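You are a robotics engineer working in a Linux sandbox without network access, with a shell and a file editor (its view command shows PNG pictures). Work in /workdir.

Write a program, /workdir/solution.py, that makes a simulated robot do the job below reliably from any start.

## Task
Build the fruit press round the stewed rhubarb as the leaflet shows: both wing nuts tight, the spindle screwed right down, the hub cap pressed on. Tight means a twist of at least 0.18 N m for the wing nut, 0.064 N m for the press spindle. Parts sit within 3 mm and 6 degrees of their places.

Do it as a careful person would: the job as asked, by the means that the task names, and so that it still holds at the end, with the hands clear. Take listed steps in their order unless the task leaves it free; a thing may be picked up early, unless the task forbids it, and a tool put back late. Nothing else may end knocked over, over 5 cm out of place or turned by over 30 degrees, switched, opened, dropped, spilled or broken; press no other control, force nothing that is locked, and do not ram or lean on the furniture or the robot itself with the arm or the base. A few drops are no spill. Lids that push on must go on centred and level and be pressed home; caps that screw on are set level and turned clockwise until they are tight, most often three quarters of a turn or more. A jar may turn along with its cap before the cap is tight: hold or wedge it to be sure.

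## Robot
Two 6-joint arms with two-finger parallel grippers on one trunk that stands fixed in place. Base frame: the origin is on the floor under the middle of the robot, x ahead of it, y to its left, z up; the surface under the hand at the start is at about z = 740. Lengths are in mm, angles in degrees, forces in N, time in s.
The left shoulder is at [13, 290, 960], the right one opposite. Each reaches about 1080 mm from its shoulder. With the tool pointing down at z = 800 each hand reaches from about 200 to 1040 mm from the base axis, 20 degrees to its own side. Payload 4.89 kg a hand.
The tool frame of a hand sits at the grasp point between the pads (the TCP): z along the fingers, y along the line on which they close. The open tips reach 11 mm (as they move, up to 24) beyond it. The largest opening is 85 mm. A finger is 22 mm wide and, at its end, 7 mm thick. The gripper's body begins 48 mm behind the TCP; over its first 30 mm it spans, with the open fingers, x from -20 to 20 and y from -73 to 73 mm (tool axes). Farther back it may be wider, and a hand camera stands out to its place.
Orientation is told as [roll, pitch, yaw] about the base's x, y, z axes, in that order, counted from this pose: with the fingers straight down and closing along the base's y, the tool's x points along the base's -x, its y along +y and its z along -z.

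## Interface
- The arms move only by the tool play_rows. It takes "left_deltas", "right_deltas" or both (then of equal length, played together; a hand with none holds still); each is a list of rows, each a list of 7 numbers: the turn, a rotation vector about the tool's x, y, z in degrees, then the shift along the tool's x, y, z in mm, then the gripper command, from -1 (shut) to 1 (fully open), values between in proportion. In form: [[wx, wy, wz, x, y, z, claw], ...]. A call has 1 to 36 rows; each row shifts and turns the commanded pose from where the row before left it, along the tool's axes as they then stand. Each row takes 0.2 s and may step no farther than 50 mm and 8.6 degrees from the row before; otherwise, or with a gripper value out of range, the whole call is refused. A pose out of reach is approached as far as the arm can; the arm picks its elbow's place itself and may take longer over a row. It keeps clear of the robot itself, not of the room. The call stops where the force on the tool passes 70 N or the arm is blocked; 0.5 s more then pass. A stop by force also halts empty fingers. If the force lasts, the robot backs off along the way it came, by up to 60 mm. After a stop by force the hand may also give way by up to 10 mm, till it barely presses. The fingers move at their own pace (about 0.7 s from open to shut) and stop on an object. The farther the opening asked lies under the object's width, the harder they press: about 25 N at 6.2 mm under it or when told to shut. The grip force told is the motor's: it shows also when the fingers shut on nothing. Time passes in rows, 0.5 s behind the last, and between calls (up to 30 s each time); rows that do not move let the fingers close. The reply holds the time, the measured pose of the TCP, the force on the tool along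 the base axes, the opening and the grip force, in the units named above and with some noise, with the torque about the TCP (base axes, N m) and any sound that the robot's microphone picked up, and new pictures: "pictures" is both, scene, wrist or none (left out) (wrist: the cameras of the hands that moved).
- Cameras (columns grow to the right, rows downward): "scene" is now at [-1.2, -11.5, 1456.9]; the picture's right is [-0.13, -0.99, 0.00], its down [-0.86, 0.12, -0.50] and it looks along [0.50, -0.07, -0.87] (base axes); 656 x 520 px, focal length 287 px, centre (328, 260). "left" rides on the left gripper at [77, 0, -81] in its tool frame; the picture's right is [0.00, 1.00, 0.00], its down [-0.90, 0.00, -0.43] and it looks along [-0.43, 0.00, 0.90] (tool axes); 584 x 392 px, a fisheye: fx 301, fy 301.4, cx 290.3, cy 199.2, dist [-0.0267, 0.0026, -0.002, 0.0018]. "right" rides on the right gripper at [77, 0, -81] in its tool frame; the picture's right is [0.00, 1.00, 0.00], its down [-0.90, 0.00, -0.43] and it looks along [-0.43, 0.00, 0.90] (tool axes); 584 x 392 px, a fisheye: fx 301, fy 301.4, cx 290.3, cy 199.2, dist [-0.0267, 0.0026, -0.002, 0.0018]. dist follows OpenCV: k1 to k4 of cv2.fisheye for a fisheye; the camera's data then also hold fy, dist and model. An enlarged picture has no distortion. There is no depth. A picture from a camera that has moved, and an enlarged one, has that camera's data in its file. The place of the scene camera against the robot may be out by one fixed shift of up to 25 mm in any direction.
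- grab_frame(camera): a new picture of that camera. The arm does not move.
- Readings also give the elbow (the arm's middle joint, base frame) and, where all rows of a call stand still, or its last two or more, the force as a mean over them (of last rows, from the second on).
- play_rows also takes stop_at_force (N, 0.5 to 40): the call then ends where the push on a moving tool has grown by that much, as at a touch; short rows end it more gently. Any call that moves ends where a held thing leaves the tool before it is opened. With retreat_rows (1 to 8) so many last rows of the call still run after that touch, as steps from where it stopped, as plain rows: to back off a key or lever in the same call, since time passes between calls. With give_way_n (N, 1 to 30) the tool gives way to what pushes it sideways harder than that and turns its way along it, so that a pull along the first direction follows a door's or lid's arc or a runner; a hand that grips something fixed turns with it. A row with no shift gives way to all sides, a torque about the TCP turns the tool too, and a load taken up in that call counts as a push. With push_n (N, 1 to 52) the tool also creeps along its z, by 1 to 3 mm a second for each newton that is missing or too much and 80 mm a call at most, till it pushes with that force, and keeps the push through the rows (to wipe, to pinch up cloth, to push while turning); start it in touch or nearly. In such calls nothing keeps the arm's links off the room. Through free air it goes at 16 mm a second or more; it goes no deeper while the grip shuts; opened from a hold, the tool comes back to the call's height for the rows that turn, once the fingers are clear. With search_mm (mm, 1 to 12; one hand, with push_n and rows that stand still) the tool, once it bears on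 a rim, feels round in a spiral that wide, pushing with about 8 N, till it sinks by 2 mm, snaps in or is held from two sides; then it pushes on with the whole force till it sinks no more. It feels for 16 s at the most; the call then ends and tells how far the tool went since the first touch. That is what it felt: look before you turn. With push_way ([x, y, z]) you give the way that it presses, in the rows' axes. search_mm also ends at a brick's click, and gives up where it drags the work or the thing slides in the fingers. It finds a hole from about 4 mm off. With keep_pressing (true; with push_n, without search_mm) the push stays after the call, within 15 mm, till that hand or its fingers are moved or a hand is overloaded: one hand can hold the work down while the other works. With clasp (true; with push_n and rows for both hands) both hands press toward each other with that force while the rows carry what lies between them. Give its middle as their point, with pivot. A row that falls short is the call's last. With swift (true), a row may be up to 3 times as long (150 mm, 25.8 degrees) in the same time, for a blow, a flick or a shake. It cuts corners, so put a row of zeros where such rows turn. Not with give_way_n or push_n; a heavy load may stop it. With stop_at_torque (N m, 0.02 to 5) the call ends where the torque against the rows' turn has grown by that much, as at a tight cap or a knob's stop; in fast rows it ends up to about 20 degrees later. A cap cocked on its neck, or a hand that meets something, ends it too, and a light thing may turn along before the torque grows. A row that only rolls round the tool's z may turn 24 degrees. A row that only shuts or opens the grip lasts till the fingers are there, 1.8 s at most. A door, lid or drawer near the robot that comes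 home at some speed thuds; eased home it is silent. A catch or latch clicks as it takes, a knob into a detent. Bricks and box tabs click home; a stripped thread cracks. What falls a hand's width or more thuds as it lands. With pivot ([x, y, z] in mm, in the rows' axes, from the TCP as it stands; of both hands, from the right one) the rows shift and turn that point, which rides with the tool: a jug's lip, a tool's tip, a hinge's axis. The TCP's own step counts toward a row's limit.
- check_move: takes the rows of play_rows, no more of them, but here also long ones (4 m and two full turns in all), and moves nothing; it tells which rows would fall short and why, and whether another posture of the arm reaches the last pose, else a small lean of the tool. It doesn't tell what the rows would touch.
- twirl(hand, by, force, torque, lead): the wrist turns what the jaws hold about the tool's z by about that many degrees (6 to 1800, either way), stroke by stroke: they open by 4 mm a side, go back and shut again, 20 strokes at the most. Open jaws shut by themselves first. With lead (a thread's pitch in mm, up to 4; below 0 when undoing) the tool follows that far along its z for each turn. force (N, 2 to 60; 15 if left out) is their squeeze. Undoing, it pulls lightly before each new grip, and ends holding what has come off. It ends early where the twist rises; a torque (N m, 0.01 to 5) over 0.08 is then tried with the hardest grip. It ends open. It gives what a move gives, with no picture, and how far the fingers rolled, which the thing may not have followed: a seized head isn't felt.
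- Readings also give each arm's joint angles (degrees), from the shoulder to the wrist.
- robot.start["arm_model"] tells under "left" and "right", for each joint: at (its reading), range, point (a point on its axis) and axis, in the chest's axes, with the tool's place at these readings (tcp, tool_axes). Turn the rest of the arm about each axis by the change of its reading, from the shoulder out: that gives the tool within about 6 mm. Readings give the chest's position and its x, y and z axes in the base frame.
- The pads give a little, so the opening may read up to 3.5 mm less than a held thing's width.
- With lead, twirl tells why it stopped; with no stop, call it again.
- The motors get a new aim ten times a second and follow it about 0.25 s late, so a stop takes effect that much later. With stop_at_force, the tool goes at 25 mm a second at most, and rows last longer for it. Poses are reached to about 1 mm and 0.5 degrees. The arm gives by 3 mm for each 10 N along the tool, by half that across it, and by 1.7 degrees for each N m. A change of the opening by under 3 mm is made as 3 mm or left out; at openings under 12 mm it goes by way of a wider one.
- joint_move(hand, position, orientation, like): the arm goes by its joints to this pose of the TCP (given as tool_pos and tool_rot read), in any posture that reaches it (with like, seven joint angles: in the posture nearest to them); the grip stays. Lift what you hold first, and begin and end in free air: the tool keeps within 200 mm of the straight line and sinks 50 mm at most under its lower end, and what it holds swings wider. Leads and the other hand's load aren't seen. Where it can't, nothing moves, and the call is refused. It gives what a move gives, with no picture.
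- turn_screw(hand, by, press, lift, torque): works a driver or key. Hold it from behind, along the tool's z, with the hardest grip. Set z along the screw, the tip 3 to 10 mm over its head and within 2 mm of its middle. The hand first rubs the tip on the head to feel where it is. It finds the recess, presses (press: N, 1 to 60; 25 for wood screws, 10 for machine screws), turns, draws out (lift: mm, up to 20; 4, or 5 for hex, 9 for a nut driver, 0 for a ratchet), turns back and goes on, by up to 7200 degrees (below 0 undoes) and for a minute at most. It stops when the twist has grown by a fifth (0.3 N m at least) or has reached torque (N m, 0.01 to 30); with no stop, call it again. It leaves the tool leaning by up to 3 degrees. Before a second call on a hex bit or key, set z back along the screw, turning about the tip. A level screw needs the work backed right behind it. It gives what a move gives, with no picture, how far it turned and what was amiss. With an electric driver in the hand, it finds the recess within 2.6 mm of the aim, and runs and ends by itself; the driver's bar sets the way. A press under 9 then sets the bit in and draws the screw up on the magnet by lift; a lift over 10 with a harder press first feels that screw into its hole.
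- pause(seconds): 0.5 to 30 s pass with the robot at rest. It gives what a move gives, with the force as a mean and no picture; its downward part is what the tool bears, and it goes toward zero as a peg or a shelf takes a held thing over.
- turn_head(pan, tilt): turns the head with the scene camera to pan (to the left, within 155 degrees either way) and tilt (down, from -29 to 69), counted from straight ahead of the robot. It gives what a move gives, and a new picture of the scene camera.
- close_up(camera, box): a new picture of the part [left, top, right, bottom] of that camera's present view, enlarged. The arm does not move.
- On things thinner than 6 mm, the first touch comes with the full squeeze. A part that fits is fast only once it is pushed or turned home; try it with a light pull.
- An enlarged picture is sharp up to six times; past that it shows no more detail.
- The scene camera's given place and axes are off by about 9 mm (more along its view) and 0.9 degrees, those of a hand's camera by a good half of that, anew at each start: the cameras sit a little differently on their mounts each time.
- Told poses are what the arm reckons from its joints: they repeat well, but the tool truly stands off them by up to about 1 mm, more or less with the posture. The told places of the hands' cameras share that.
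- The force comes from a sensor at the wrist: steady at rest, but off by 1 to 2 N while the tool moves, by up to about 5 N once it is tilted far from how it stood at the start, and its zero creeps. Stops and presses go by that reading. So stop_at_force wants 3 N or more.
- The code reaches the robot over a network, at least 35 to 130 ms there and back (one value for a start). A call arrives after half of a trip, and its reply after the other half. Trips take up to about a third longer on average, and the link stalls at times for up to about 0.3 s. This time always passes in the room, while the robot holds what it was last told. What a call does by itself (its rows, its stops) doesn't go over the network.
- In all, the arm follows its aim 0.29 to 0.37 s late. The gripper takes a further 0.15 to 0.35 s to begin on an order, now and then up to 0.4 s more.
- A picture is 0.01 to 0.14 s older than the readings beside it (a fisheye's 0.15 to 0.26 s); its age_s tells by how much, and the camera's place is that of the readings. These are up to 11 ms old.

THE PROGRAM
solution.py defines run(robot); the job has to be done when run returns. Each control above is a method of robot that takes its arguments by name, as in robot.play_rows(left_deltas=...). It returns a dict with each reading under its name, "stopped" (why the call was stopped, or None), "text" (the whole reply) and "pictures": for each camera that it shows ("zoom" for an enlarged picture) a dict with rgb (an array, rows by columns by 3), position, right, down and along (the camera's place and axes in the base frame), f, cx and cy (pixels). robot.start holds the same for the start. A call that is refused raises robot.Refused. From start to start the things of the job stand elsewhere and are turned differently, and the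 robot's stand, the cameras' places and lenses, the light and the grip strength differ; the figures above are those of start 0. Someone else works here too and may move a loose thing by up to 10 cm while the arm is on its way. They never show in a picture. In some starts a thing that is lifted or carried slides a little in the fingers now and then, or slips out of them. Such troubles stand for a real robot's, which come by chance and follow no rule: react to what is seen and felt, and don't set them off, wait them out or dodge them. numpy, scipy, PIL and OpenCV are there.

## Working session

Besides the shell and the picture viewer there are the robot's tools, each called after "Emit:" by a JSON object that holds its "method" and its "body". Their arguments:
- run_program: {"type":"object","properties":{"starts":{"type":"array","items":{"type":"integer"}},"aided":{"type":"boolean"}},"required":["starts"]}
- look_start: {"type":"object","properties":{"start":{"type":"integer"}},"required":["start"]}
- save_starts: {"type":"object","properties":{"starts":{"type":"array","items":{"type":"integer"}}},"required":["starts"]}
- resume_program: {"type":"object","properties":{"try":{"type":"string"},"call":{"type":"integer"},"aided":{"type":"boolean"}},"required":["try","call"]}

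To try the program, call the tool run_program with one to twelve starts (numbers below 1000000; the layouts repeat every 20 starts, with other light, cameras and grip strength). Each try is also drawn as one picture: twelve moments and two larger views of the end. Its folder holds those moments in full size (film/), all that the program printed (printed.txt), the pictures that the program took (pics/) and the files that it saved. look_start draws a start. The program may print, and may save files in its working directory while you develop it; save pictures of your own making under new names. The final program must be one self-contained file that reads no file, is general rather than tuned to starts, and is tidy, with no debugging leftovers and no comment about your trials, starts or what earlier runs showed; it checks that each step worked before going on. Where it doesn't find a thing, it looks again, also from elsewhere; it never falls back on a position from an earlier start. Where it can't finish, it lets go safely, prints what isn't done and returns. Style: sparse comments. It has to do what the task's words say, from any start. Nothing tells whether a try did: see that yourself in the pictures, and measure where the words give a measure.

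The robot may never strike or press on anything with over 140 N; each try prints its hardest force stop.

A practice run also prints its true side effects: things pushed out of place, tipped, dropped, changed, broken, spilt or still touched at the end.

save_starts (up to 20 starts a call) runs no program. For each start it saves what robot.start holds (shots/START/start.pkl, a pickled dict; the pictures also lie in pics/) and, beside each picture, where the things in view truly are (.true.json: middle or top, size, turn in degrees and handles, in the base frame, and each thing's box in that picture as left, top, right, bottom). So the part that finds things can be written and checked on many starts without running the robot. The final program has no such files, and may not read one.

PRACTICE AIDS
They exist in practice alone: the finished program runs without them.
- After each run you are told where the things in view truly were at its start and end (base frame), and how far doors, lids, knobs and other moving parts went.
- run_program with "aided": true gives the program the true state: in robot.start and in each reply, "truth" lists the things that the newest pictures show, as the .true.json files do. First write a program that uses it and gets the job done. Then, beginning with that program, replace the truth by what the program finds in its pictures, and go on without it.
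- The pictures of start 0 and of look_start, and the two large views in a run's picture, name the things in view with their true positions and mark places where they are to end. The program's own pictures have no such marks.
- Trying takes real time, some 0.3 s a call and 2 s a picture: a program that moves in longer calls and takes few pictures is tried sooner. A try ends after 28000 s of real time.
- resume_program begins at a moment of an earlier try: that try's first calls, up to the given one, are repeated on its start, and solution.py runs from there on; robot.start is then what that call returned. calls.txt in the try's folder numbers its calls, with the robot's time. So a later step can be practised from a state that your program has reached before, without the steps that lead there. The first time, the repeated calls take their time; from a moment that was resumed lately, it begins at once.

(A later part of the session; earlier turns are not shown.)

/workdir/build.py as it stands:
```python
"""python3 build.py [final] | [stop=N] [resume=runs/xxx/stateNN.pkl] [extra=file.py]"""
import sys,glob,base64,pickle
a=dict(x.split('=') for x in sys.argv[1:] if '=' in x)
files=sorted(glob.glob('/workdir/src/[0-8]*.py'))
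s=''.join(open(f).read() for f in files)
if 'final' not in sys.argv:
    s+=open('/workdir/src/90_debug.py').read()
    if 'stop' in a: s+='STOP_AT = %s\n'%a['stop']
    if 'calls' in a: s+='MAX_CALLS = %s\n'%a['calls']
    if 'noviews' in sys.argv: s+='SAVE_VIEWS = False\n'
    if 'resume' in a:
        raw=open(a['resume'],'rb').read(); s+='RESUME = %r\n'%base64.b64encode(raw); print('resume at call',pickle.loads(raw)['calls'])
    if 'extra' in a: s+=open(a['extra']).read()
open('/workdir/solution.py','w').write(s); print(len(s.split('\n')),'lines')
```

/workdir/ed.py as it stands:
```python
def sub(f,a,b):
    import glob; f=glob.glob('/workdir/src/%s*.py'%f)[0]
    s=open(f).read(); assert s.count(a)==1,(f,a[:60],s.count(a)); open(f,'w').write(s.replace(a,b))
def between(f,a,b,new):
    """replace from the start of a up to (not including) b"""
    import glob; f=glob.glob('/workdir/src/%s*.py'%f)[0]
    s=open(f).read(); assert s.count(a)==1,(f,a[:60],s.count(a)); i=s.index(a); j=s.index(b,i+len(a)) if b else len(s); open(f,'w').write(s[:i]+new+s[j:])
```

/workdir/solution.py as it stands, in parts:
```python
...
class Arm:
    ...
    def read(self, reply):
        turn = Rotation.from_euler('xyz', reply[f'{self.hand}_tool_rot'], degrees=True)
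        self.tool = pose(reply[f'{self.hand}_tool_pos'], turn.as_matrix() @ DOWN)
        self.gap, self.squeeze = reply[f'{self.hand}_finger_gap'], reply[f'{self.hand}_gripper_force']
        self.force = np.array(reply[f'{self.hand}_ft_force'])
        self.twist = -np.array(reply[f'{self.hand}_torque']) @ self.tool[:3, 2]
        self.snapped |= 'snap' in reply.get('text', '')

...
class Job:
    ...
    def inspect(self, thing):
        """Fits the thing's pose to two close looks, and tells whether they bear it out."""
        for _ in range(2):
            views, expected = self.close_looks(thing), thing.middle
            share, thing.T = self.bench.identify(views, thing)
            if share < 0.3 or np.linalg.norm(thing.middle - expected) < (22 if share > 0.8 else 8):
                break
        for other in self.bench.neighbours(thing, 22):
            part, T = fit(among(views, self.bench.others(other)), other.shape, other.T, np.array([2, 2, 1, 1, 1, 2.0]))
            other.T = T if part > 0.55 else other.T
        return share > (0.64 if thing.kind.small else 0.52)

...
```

```bash
cd /workdir && cat src/40_bench.py src/50_arm.py
```

```text
# ---------------------------------------------------------------- the bench

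LOOSE_SLACK = np.array([3, 3, 3, 4, 4, 4.0])


class Trouble(Exception):
    """Something went wrong that a new look may mend."""


def slab(x, y, z, T=np.eye(4)):
    return Thing(Kind('room', None, Shape([box(x, y, *z)])), T)


def clearance(points, radii, things):
    """For each set of spheres (n, m, 3), the gap to the nearest of the things, up to 50 mm."""
    gaps = np.full(points.shape[:2], 50.0)
    radii = np.broadcast_to(radii, gaps.shape)
    for thing in things:
        corners = apply(thing.T, thing.shape.corners)
        outside = np.maximum(corners.min(0) - points, points - corners.max(0)).max(-1)
        near = outside - radii < gaps.min(1, keepdims=True)
        if near.any():
            gaps[near] = np.minimum(gaps[near], thing.distance(points[near]) - radii[near])
    return gaps.min(1)


def propped_up(R):
    """Orientations of a part that lies about that way, or end for end, but partly on something else."""
    slopes = range(-24, 25, 6)
    return [rot('x', a) @ rot('y', b) @ rot('z', end) @ R for a in slopes for b in slopes for end in (0, 180)]


def room_at(spots, reach, things):
    """The room that a part of that reach, and a hand over it, would have at each spot."""
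    P = spots[:, None]
    return np.minimum(clearance(P + 5 * UP, reach, things), clearance(P + 120 * UP, 75, things))


class Bench:
    """What is known of the table and of the things on it."""

    def __init__(self):
        self.floor = [slab((-300, 1500), (-1500, 1500), (0, TABLE_HEIGHT))]
        self.room = [slab((-300, 165), (-650, 650), (0, 785))]
        self.unseen = [slab((165, 1500), (-1500, 1500), (0, 990))]
        self.things, self.mistakes, self.misgrips = [], [], []
        self.base = self.mat = None

    @property
    def level(self):
        return self.mat.T[2, 3]

    def all_of(self, kind):
        return [thing for thing in self.things if thing.kind is kind]

    def others(self, *left_out):
        return [thing for thing in self.things if thing not in left_out]

    def obstacles(self, *left_out):
        return self.others(*left_out) + self.room + self.unseen

    def round_about(self, thing):
        """The obstacles beside a thing; for one that lies on the bare table, the mat is one of them."""
        return self.obstacles(thing) + [self.mat] * int(thing.bottom < self.level - 4)

    def ground(self, xy):
        """The height of what a loose part would rest on there."""
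        line = np.c_[np.tile(xy, (220, 1)), self.level + np.arange(-20, 200)]
        carriers = self.floor + [thing for thing in self.things if thing.fitted or thing.kind is REST]
        return line[np.min([thing.distance(line) for thing in carriers], 0) < 0.5, 2].max()

    def trust(self, kind, P):
        """Parts lie on the blue mat or near it; off it, bright steel and wood are easily mistaken."""
        local, half = apply(inv(self.mat.T), P)[:, :2], MAT.shape.corners.max(0)[:2]
        off, on_table = (np.abs(local) - half).max(1), local[:, 1] > -half[1] - TABLE_MARGIN
        beside = 0 if kind is STAND else 0.4 if kind.colour == 'mirror' else 1
        return np.where(off < -3, 1, on_table * beside / (1 + ((off - kind.shape.reach).clip(0) / 90) ** 2))

    def clashes(self, kind, T, former=None):
        """Whether the foot of such a part at T would lie inside something else."""
        P = apply(T, kind.shape.inside)
        foot = P[P[:, 2] < P[:, 2].min() + 8]
        return any(np.mean(other.distance(foot) < 1) > 0.2 for other in self.obstacles(former)
                   if {kind, other.kind} not in ({SPINDLE, STAND}, {WASHER, REST}))

    def credit(self, views, kind, T, former):
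        """Low for a pose that floats, is sunk in or hardly in view, or where a near look has found nothing."""
        P = apply(T, kind.shape.cloud)
        sunk = -min(top.distance(P).min() for top in self.floor)
        afloat = min(other.distance(P).min() for other in self.floor + self.others(former))
        afloat -= REST.shape.corners[:, 2].max() if kind is WASHER else 0
        doubts = sum(k is kind and np.linalg.norm(p - T[:3, 3]) < 20 for k, p in self.mistakes)
        return min(1, 3 * exposure(views, kind.shape, T)) * 0.4 ** doubts / (1 + (max(sunk, afloat, 0) / 7) ** 2)

    def detect(self, views, kind, low, high, count=1, former=None):
        """Likely poses of a part between low and high, the best first: (score, pose)."""
        found, level = [], former.bottom if former else self.level
        for rest in kind.rests:
            height = apply(kind.resting(rest, np.zeros(2), 0), kind.shape.cloud)[:, 2].max()
            spots = blobs(views, kind, rest, low, high, level + max(12, 0.7 * height), lambda P: self.trust(kind, P))
            laid = ((match, kind.resting(R, xy, self.ground(xy))) for match, R, xy in spots)
            likely = ((match, T) for match, T in laid
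                      if exposure(views, kind.shape, T) > 0.1 and not self.clashes(kind, T, former))
            for match, T in itertools.islice(likely, count + (6 if kind is COLLAR else 3)):
                ends = [0] if abs(T[2, 2]) > 0.9 or kind.reversible else [0, 180]
                for start in [turned(T, a, apply(T, kind.shape.cloud.mean(0))) for a in ends]:
                    found += [(share * np.sqrt(match) * self.credit(views, kind, T, former), T)
                              for share, T in settle(views, kind, start, 12, 9)]
        return sorted(found, key=lambda f: -f[0])

    def guesses(self, views, thing, found):
        """Rough poses for a thing, from ever wider searches for as long as nothing found is convincing."""
        kind, shape = thing.kind, thing.shape
        if best_of(found)[0] < 0.6 or len(kind.rests) > 1:
            xy, span = thing.middle[:2], 25 + shape.reach
            yield from settle(views, kind, thing.T, 12, 9)
            yield from self.detect(views, kind, xy - span, xy + span, 1, thing)[:4]
            yield fit(views, shape, best_of(found)[1], 3 * LOOSE_SLACK, (4, 3, 2))
        if best_of(found)[0] < 0.78 and len(kind.rests) > 1:
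            xy = apply(best_of(found)[1], shape.middle)[:2]
            for rest in kind.rests:
                poses = [kind.resting(R, xy, max(self.level, self.ground(xy))) for R in kind.turns(rest, 8)]
                yield from search(views, shape, poses, grid(15, 1.5, (-9, -4.5, 0, 4.5)), 1)[:2]
        share, T = best_of(found)
        if 0.3 < share < (0.75 if kind.small else 0.62):
            middle, ways = apply(T, shape.middle), kind.tumbles(18) if kind.small else propped_up(T[:3, :3])
            poses = [pose(middle - R @ shape.middle, R) for R in ways]
            for _, T in search(views, shape, poses, grid(10, 2, range(-10, 11, 2)), 1.2)[:12]:
                yield fit(views, shape, T, 3 * LOOSE_SLACK, (4, 3, 2))

    def identify(self, views, thing):
        """The pose of a thing in close views of where it is thought to be: (support, pose)."""
        kind, shape = thing.kind, thing.shape
        found = [fit(views, shape, thing.T, LOOSE_SLACK)]
        for _, T in self.guesses(views, thing, found):
            share, T = fit(views, shape, T, LOOSE_SLACK)
            found.append((share * min(1, exposure(views, shape, T) / 0.4) - 0.05, T))
        share, T = best_of(found)
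        T = fit(views, shape, T, LOOSE_SLACK)[1]
        if kind is CAP:
            T = max(T, kind.flipped(T), key=lambda way: np.sum(borne_out(views, CAP_MOUTH, way) - 0.45))
        return share, kind.flipped(T) if kind.reversible and T[2, 2] < -0.5 else T

    def take_stock(self, views):
        """Finds all loose things anew, the large ones first."""
        self.things, self.unseen = [thing for thing in self.things if thing.fitted or thing.kind is REST], []
        T = search(among(views, self.obstacles()), MAT.shape, [self.mat.T], grid(45, 3), 2)[0][1]
        self.mat.T = fit(views, MAT.shape, T, np.array([10, 10, 0.05, 0.01, 0.01, 2]), (6, 4, 2, 1.3))[1]
        corners = apply(self.mat.T, MAT.shape.corners)[:, :2]
        low, high = corners.min(0) - (60, 130), corners.max(0) + (90, 100)
        for kind, count in KIT.items():
            missing = count - len(self.all_of(kind))
            for score, T in self.detect(among(views, self.obstacles()), kind, low, high, missing) if missing else []:
                thing, fellows = Thing(kind, T), self.all_of(kind)
                twice = any(np.linalg.norm(other.middle - thing.middle) < 14 for other in fellows)
                if score > 0.12 and len(fellows) < count and not twice and not self.clashes(kind, T):
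                    self.things.append(thing)
        for washer in self.all_of(WASHER):
            self.find_rest(views, washer)

    def find_rest(self, views, washer):
        """Adds the wooden rest under a washer that seems to float."""
        xy = washer.middle[:2]
        if 4 < washer.bottom - self.ground(xy) < 13:
            views = sharpest(among(views, []), washer.middle)[:3]
            poses = [REST.resting(R, xy, self.level) for R in REST.turns(UPRIGHT, 4)]
            for _, T in search(among(views, self.obstacles()), REST.shape, poses, grid(3, 1), 1)[:1]:
                share, T = fit(views, REST.shape, T, LOOSE_SLACK / 3)
                if share > 0.45:
                    self.things.append(Thing(REST, T))

    def seated(self, thing):
        """The thing's pose, set level and down on its ground where it nearly is so."""
        T, axis = thing.T, thing.T[:3, 2] * np.copysign(1, thing.T[2, 2])
        if 0 < angle_between(axis, UP) < min(6, 180 / thing.shape.reach):
            T = turned(T, angle_between(axis, UP), thing.middle, np.cross(axis, UP))
        grounds = self.floor + (self.all_of(REST) if thing.kind is WASHER else [])
        P = apply(T, thing.shape.cloud)
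        lowest = min(top.distance(P + 3 * UP).min() for top in grounds) - 3
        return shifted(T, -lowest * UP) if abs(lowest) < 2.5 else thing.T

    def bad_memories(self, T):
        """A cost for each of the tool's poses that is like one which has failed."""
        cost = np.zeros(len(T))
        for failed in self.misgrips:
            alike = np.abs(np.sum(T[:, :3, 1:3] * failed[:3, 1:3], 1)).min(1) > 0.985
            cost += 150 * (alike & (np.linalg.norm(T[:, :3, 3] - failed[:3, 3], axis=1) < 3))
        return cost

    def neighbours(self, thing, reach):
        """The loose things within reach of this one, the nearest first."""
        P = apply(thing.T, thing.shape.cloud)
        gaps = {other: other.distance(P).min() for other in self.others(thing) if not other.fitted}
        return sorted((other for other in gaps if gaps[other] < reach), key=gaps.get)

    def lying_on(self, thing):
        P = np.vstack([apply(thing.T, thing.shape.cloud) + rise * UP for rise in (3, 8, 15)])
        return [other for other in self.neighbours(thing, 15)
                if other.middle[2] > thing.middle[2] and other.distance(P).min() < -1.5]

    def free_spots(self, thing, count=8):
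        """Places on the mat with room for the thing and the hand, roomy and near ones first."""
        local, limit = grid(400, 20), MAT.shape.corners.max(0)[:2] - thing.shape.reach - 10
        spots = apply(self.mat.T, local[np.all(np.abs(local[:, :2]) < limit, 1)])
        room = room_at(spots, thing.shape.reach, self.obstacles(thing))
        handy = (elbow_room(spots) > 350) & (room > 12)
        found = []
        for i in np.argsort(np.linalg.norm(spots - thing.middle, axis=1) - 12 * room):
            if handy[i] and len(found) < count and all(np.linalg.norm(spots[i] - p) > 45 for p in found):
                found.append(spots[i])
        return found


# ---------------------------------------------------------------- moving

OPEN_WIDE, SHUT = 85, 0
TRANSIT_GAP = 22
RAISED = (20, -26, 62, 36, 90, 0)


def rows_along(path, opening, step=48.0, turn=8.3):
    """Rows that lead from the first of the poses through the others."""
    rows = []
    for A, B in zip(path, path[1:]):
        D = inv(A) @ B
        spin, shift = rotvec(D[:3, :3]), D[:3, 3]
        n = int(np.ceil(max(1, np.linalg.norm(shift) / step, np.linalg.norm(spin) / turn)))
        rows += [[*spin / n, *shift @ from_rotvec(spin * i / n) / n, claw(opening)] for i in range(n)]
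    return rows


def claw(opening):
    return np.clip(opening / 42.5 - 1, -1, 1)


def by_joints(hand, A, B, step, turn):
    """Poses from A to B on the way that turns all joints evenly."""
    a, b = solve_arm(hand, np.array([A, B]))[0]
    n = 4
    for _ in range(2):
        path = [tool_pose(hand, a + (b - a) * i / n) for i in range(n + 1)]
        longest = np.max([apart(*leg) for leg in zip(path, path[1:])], 0)
        n = int(np.ceil(n * max(longest[0] / step, longest[1] / turn, 1e-3)))
    return [tool_pose(hand, a + (b - a) * i / n) for i in range(1, n + 1)]


def viewpoint(p, distance, yaw, tilt):
    """The tool's pose from which its camera looks at p, that many degrees from straight down."""
    R = rot('z', yaw) @ rot('y', angle_between(GAZE, UP) - tilt) @ DOWN
    return pose(p - R @ (distance * GAZE + LENS), R)


def tips_down_at(p, opening):
    """The upright poses of the tool that have the finger tips at p."""
    return np.array([backed(pose(p, rot('z', a) @ DOWN), reach_of_tips(opening)) for a in range(0, 360, 15)])


class Arm:
    def __init__(self, robot, hand, bench):
        self.robot, self.hand, self.bench = robot, hand, bench
        self.snapped = False
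        self.read(robot.start)
        self.aim, self.opening = self.tool, OPEN_WIDE
        self.mount = np.eye(4)
        self.camera = View(robot.start['pictures'][hand], self.tool, self.mount)
        self.base = None
        self.held = self.hold = self.width = None

    def read(self, reply):
        turn = Rotation.from_euler('xyz', reply[f'{self.hand}_tool_rot'], degrees=True)
        self.tool = pose(reply[f'{self.hand}_tool_pos'], turn.as_matrix() @ DOWN)
        self.gap, self.squeeze = reply[f'{self.hand}_finger_gap'], reply[f'{self.hand}_gripper_force']
        self.force = np.array(reply[f'{self.hand}_ft_force'])
        self.twist = -np.array(reply[f'{self.hand}_torque']) @ self.tool[:3, 2]
        self.snapped |= 'snap' in reply.get('text', '')

    def send(self, rows, **options):
        reply = self.robot.play_rows(**{f'{self.hand}_deltas': np.array(rows, float).tolist()}, **options)
        self.read(reply)
        return reply['stopped']

    def play(self, rows, **options):
        """Plays the rows and tells whether a stop that was asked for ended them."""
        for i in range(0, len(rows), 36):
            stop = self.send(rows[i:i + 36], **options)
            if stop:
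                if 'left the tool' in stop:
                    self.grip(self.opening)
                if options and 'limit' not in stop:
                    return True
                self.aim = self.tool
                raise Trouble(stop)
        return False

    def still(self, count):
        return [[0] * 6 + [claw(self.opening)]] * count

    def drive(self, rows, goal):
        """Plays rows that should end at the goal, and makes up for what they miss."""
        for _ in range(3):
            self.play(rows + self.still(2))
            distance, angle = apart(self.tool, goal)
            if distance < 2.5 and angle < 1.3:
                self.aim = goal
                return
            self.aim = self.tool
            if distance > 35 or angle > 10 or np.linalg.norm(self.force) > 15:
                break
            rows = rows_along([self.aim, goal], self.opening, 10)
        raise Trouble('the arm fell short')

    def glide(self, goal, step=14.0):
        self.drive(rows_along([self.aim, goal], self.opening, step), goal)

    def trim(self, goal):
        """A short move in free air that also takes out what the last one missed."""
        self.aim = self.tool
        self.glide(goal)

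    def touch(self, T, force, step=4.0):
        """Goes straight toward T until it bears on something; tells how far short it ended."""
        way = unit(T[:3, 3] - self.aim[:3, 3])
        stopped = self.play(rows_along([self.aim, T], self.opening, step), stop_at_force=force)
        short = (T[:3, 3] - self.tool[:3, 3]) @ way
        self.aim = shifted(T, -short * way) if stopped else T
        return short

    def grip(self, opening):
        """A light part that rattles between the pads halts the fingers, so they are told again."""
        self.opening = opening
        for _ in range(3):
            if not self.send(self.still(1)):
                break
            self.aim = self.tool

    def steady_twist(self, count):
        """The mean of that many readings of the clockwise torque that the tool exerts at rest."""
        total = 0
        for _ in range(count):
            self.read(self.robot.pause(seconds=0.5))
            total += self.twist
        return total / count

    def look(self, p, size):
        """An enlarged picture of a field that wide round the point p."""
        camera = self.camera
        camera.tool = self.tool
        middle, half = camera.project(p), size * camera.scale(p) / 2
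        frame = np.r_[np.maximum(middle - half, 0), np.minimum(middle + half, camera.size)]
        if np.any(frame[2:] - frame[:2] < 20):
            raise Trouble('the camera is turned away')
        picture = self.robot.close_up(camera=self.hand, box=frame.tolist())['pictures']['zoom']
        return View(picture, self.tool, self.mount, [(fingers(round(self.gap)), self.tool)])

    def gaps(self, T, opening, things):
        """The gap between the arm and the things at each of the tool's poses."""
        return clearance(*arm_spheres(self.hand, T, opening), things)

    def travel(self, T):
        """How far the joints are from each of the tool's poses."""
        q = solve_arm(self.hand, np.concatenate([self.aim[None], T]))[0]
        return np.abs(q[1:] - q[0]) @ (1, 1, 1, 0.7, 0.7, 0.4)

    def least_gap(self, path, opening):
        T = np.array(path)
        if not within_reach(self.hand, T, 3).all():
            return -np.inf
        things = self.bench.obstacles(self.held) + self.bench.floor
        gap = self.gaps(T, opening, things).min()
        return min(gap, clearance(spread(T @ self.hold, self.held.shape.cloud), 0, things).min()) if self.held else gap

    def exits(self, T, opening):
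        """Poses above or behind T that a straight move reaches without coming nearer to anything."""
        start = self.least_gap([T], opening)
        found = [(T, 0.0, start)]
        for way in [UP] if T[2, 2] < -0.98 else [UP, -T[:3, 2]]:
            for length in range(20, 341, 20):
                far = shifted(T, length * way)
                gap = self.least_gap([shifted(far, -10 * way), far], opening)
                if gap <= min(start - 1.5, 8):
                    break
                if gap > TRANSIT_GAP and (length <= 100 or length % 60 == 40):
                    found.append((far, length, gap))
        return found

    def routes(self, start, goal, opening):
        """Clear ways to the goal, the shortest first, as the poses where the sweep begins and ends."""
        pairs = itertools.product(self.exits(start, self.gap), self.exits(goal, opening))
        pairs = sorted(pairs, key=lambda p: p[0][1] + p[1][1] + 1.5 * apart(p[0][0], p[1][0])[0])
        for (A, _, first), (B, _, last) in pairs:
            distance, angle = apart(A, B)
            needed = min(first - 1.5, last - 1.5, TRANSIT_GAP) if distance + 3 * angle < 90 else TRANSIT_GAP
            if min(first, last) > needed > 0 and all(
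                    self.least_gap(by_joints(self.hand, A, B, *steps), width) > needed
                    for steps in ((70, 25), (14, 6)) for width in {self.gap, opening}):
                yield A, B

    def allows(self, path):
        rows = rows_along([self.aim, *path], self.opening, 1e4, 1e4)
        reply = self.robot.check_move(**{f'{self.hand}_deltas': np.array(rows, float).tolist()})
        return 'short' not in reply['text']

    def move(self, goal, opening=None, onward=(), pace=1.0):
        """Goes to the goal round what is known, provided that the onward poses can be reached from there."""
        width = opening or self.gap
        if self.least_gap([goal], width) < -1:
            return False
        self.back_out()
        if not any(self.routes(self.aim, goal, width)):
            for hub in self.hubs():
                if any(self.routes(hub, goal, width)) and self.sweep(hub, None, (), pace):
                    break
        return self.sweep(goal, opening, onward, pace)

    def back_out(self):
        """Feels its way out where the hand is hemmed in."""
        for way in -self.aim[:3, 2], UP, UP:
            if self.exits(self.aim, self.gap)[-1][2] <= TRANSIT_GAP:
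                self.aim = self.tool
                self.touch(shifted(self.aim, 40 * way), 10)

    def hubs(self):
        """High poses to go by where there is no direct way, the nearest first."""
        pan, *_, roll = solve_arm(self.hand, self.aim[None])[0][0]
        pans = sorted((-40, 0, 25, 45), key=lambda other: abs(other - pan))
        return [tool_pose(self.hand, (other, 2, 88, 90, 90, np.clip(roll, -160, 160))) for other in pans]

    def sweep(self, goal, opening, onward, pace):
        for A, B in itertools.islice(self.routes(self.aim, goal, opening or self.gap), 3):
            if self.allows([A, *by_joints(self.hand, A, B, 120, 30), goal, *onward]):
                rows = rows_along([self.aim, A, A], self.opening, 48 * pace)
                sweep = by_joints(self.hand, A, B, 44 * pace, 7.5 * pace)
                waits = max(0, 3 - len(sweep)) if opening not in (None, self.opening) else 0
                self.opening = opening or self.opening
                self.drive(rows + rows_along([A, *sweep], self.opening, 48 * pace) + self.still(waits), B)
                if B is not goal:
                    near = goal + (B - goal) * min(1, 45 / apart(B, goal)[0])
                    rows = rows_along([B, near], self.opening, 48 * pace)
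                    self.drive(rows + rows_along([near, goal], self.opening, 15), goal)
                return True
        return False

    def visit(self, p, distance, tilts, yaw=None, seen=None):
        """Brings the camera to look at p at one of the tilts, from a side where the thing seen is not hidden."""
        choices = list(itertools.product((0, 40, 90), range(-180, 180, 15), range(len(tilts))))
        T = np.array([viewpoint(p, distance + more, side, tilts[k]) for more, side, k in choices])
        cost = self.travel(T) + [2.5 * more + 80 * k + 3 * abs(0 if yaw is None else wrap(side - yaw))
                                 for more, side, k in choices]
        usable = np.flatnonzero(within_reach(self.hand, T))
        usable = usable[self.gaps(T[usable], OPEN_WIDE, self.bench.obstacles() + self.bench.floor) > TRANSIT_GAP + 2]
        usable = usable[np.argsort(cost[usable])][:40]
        if seen:
            points = apply(seen.T, seen.shape.corners[::3] + 0.5 * UP)
            for i in usable:
                hidden = [other.shape.hides(apply(inv(other.T), points), apply(inv(other.T) @ T[i], LENS))
                          for other in self.bench.others(seen)]
                cost[i] += 500 * np.any(hidden, 0).mean()
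        if not any(self.move(T[i], OPEN_WIDE) for i in usable[np.argsort(cost[usable])][:8]):
            raise Trouble('there is no place to look from')

    def park(self):
        home = tool_pose(self.hand, RAISED)
        if apart(self.aim, home)[0] > 10 and not self.move(home):
            raise Trouble(f'the {self.hand} arm has no way out')
```

```bash
cd /workdir && python3 - <<'E'
from ed import *
sub('60','(0.64 if thing.kind.small else 0.52)','(0.64 if thing.kind.small else 0.57)')
E
cp -r src src_027; python3 build.py && python3 -c "import ast;ast.parse(open('solution.py').read())" && wc solution.py; df -h /workdir | tail -1; du -sh runs
```

```text
2225 lines
  2224  13797 108883 solution.py
/dev/vda        252G   19G   63G  24% /
18G	runs
```

```bash
cd /workdir && cat mockall.sh; timeout 500 ./mockall.sh 12 19 2>&1 | tail -20
```

```text
#!/bin/bash
export OMP_NUM_THREADS=1; mkdir -p /tmp/mk; for s in "$@"; do echo $s; done | xargs -P2 -I{} sh -c 'timeout 250 python3 mock.py {} > /tmp/mk/{}.txt 2>&1'
for s in "$@"; do tr -d '\n' < /tmp/mk/$s.txt | sed -e 's/ \[[a-z]*->own tilt [0-9]*\]//g; s/\( TROUBLE[^;]*;\)\1*/\1/g; s/  */ /g; s/\.0//g; s/\. /,/g; s/\.\]/]/g; s/ a0//g' | awk '{ if (length($0)>520) print substr($0,1,400) " ... " substr($0,length($0)-110); else print }'; done
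12 (block r l-24 d5) (pad r l24 d3 a4) (collar r l-12 d7) [nut->[ 416,-456] tilt 66] [nut->[ 416,-476] tilt 65] (cap r l-12 d4.5) [cap->[ 465,-505] tilt 68] [cap->[ 456,-502] tilt 64] done 17 sim 1260 calls 717 cpu 77
19 (block r l-12 d7) (pad r l-12 d1.5 a7) [nut->[ 447,-401] tilt 64] NUDGE True [ -5,-30] tilt 0 [nut->[ 450,-426] tilt 63] (spindle r l-12 d7) (spindle r l0 d6 rough) (spindle r l-12 d7) [spindle->[527,207] tilt 0] (spindle r l-12 d7) [spindle->[ 540,-223] tilt 75] done 17 sim 1298 calls 739 cpu 78
```

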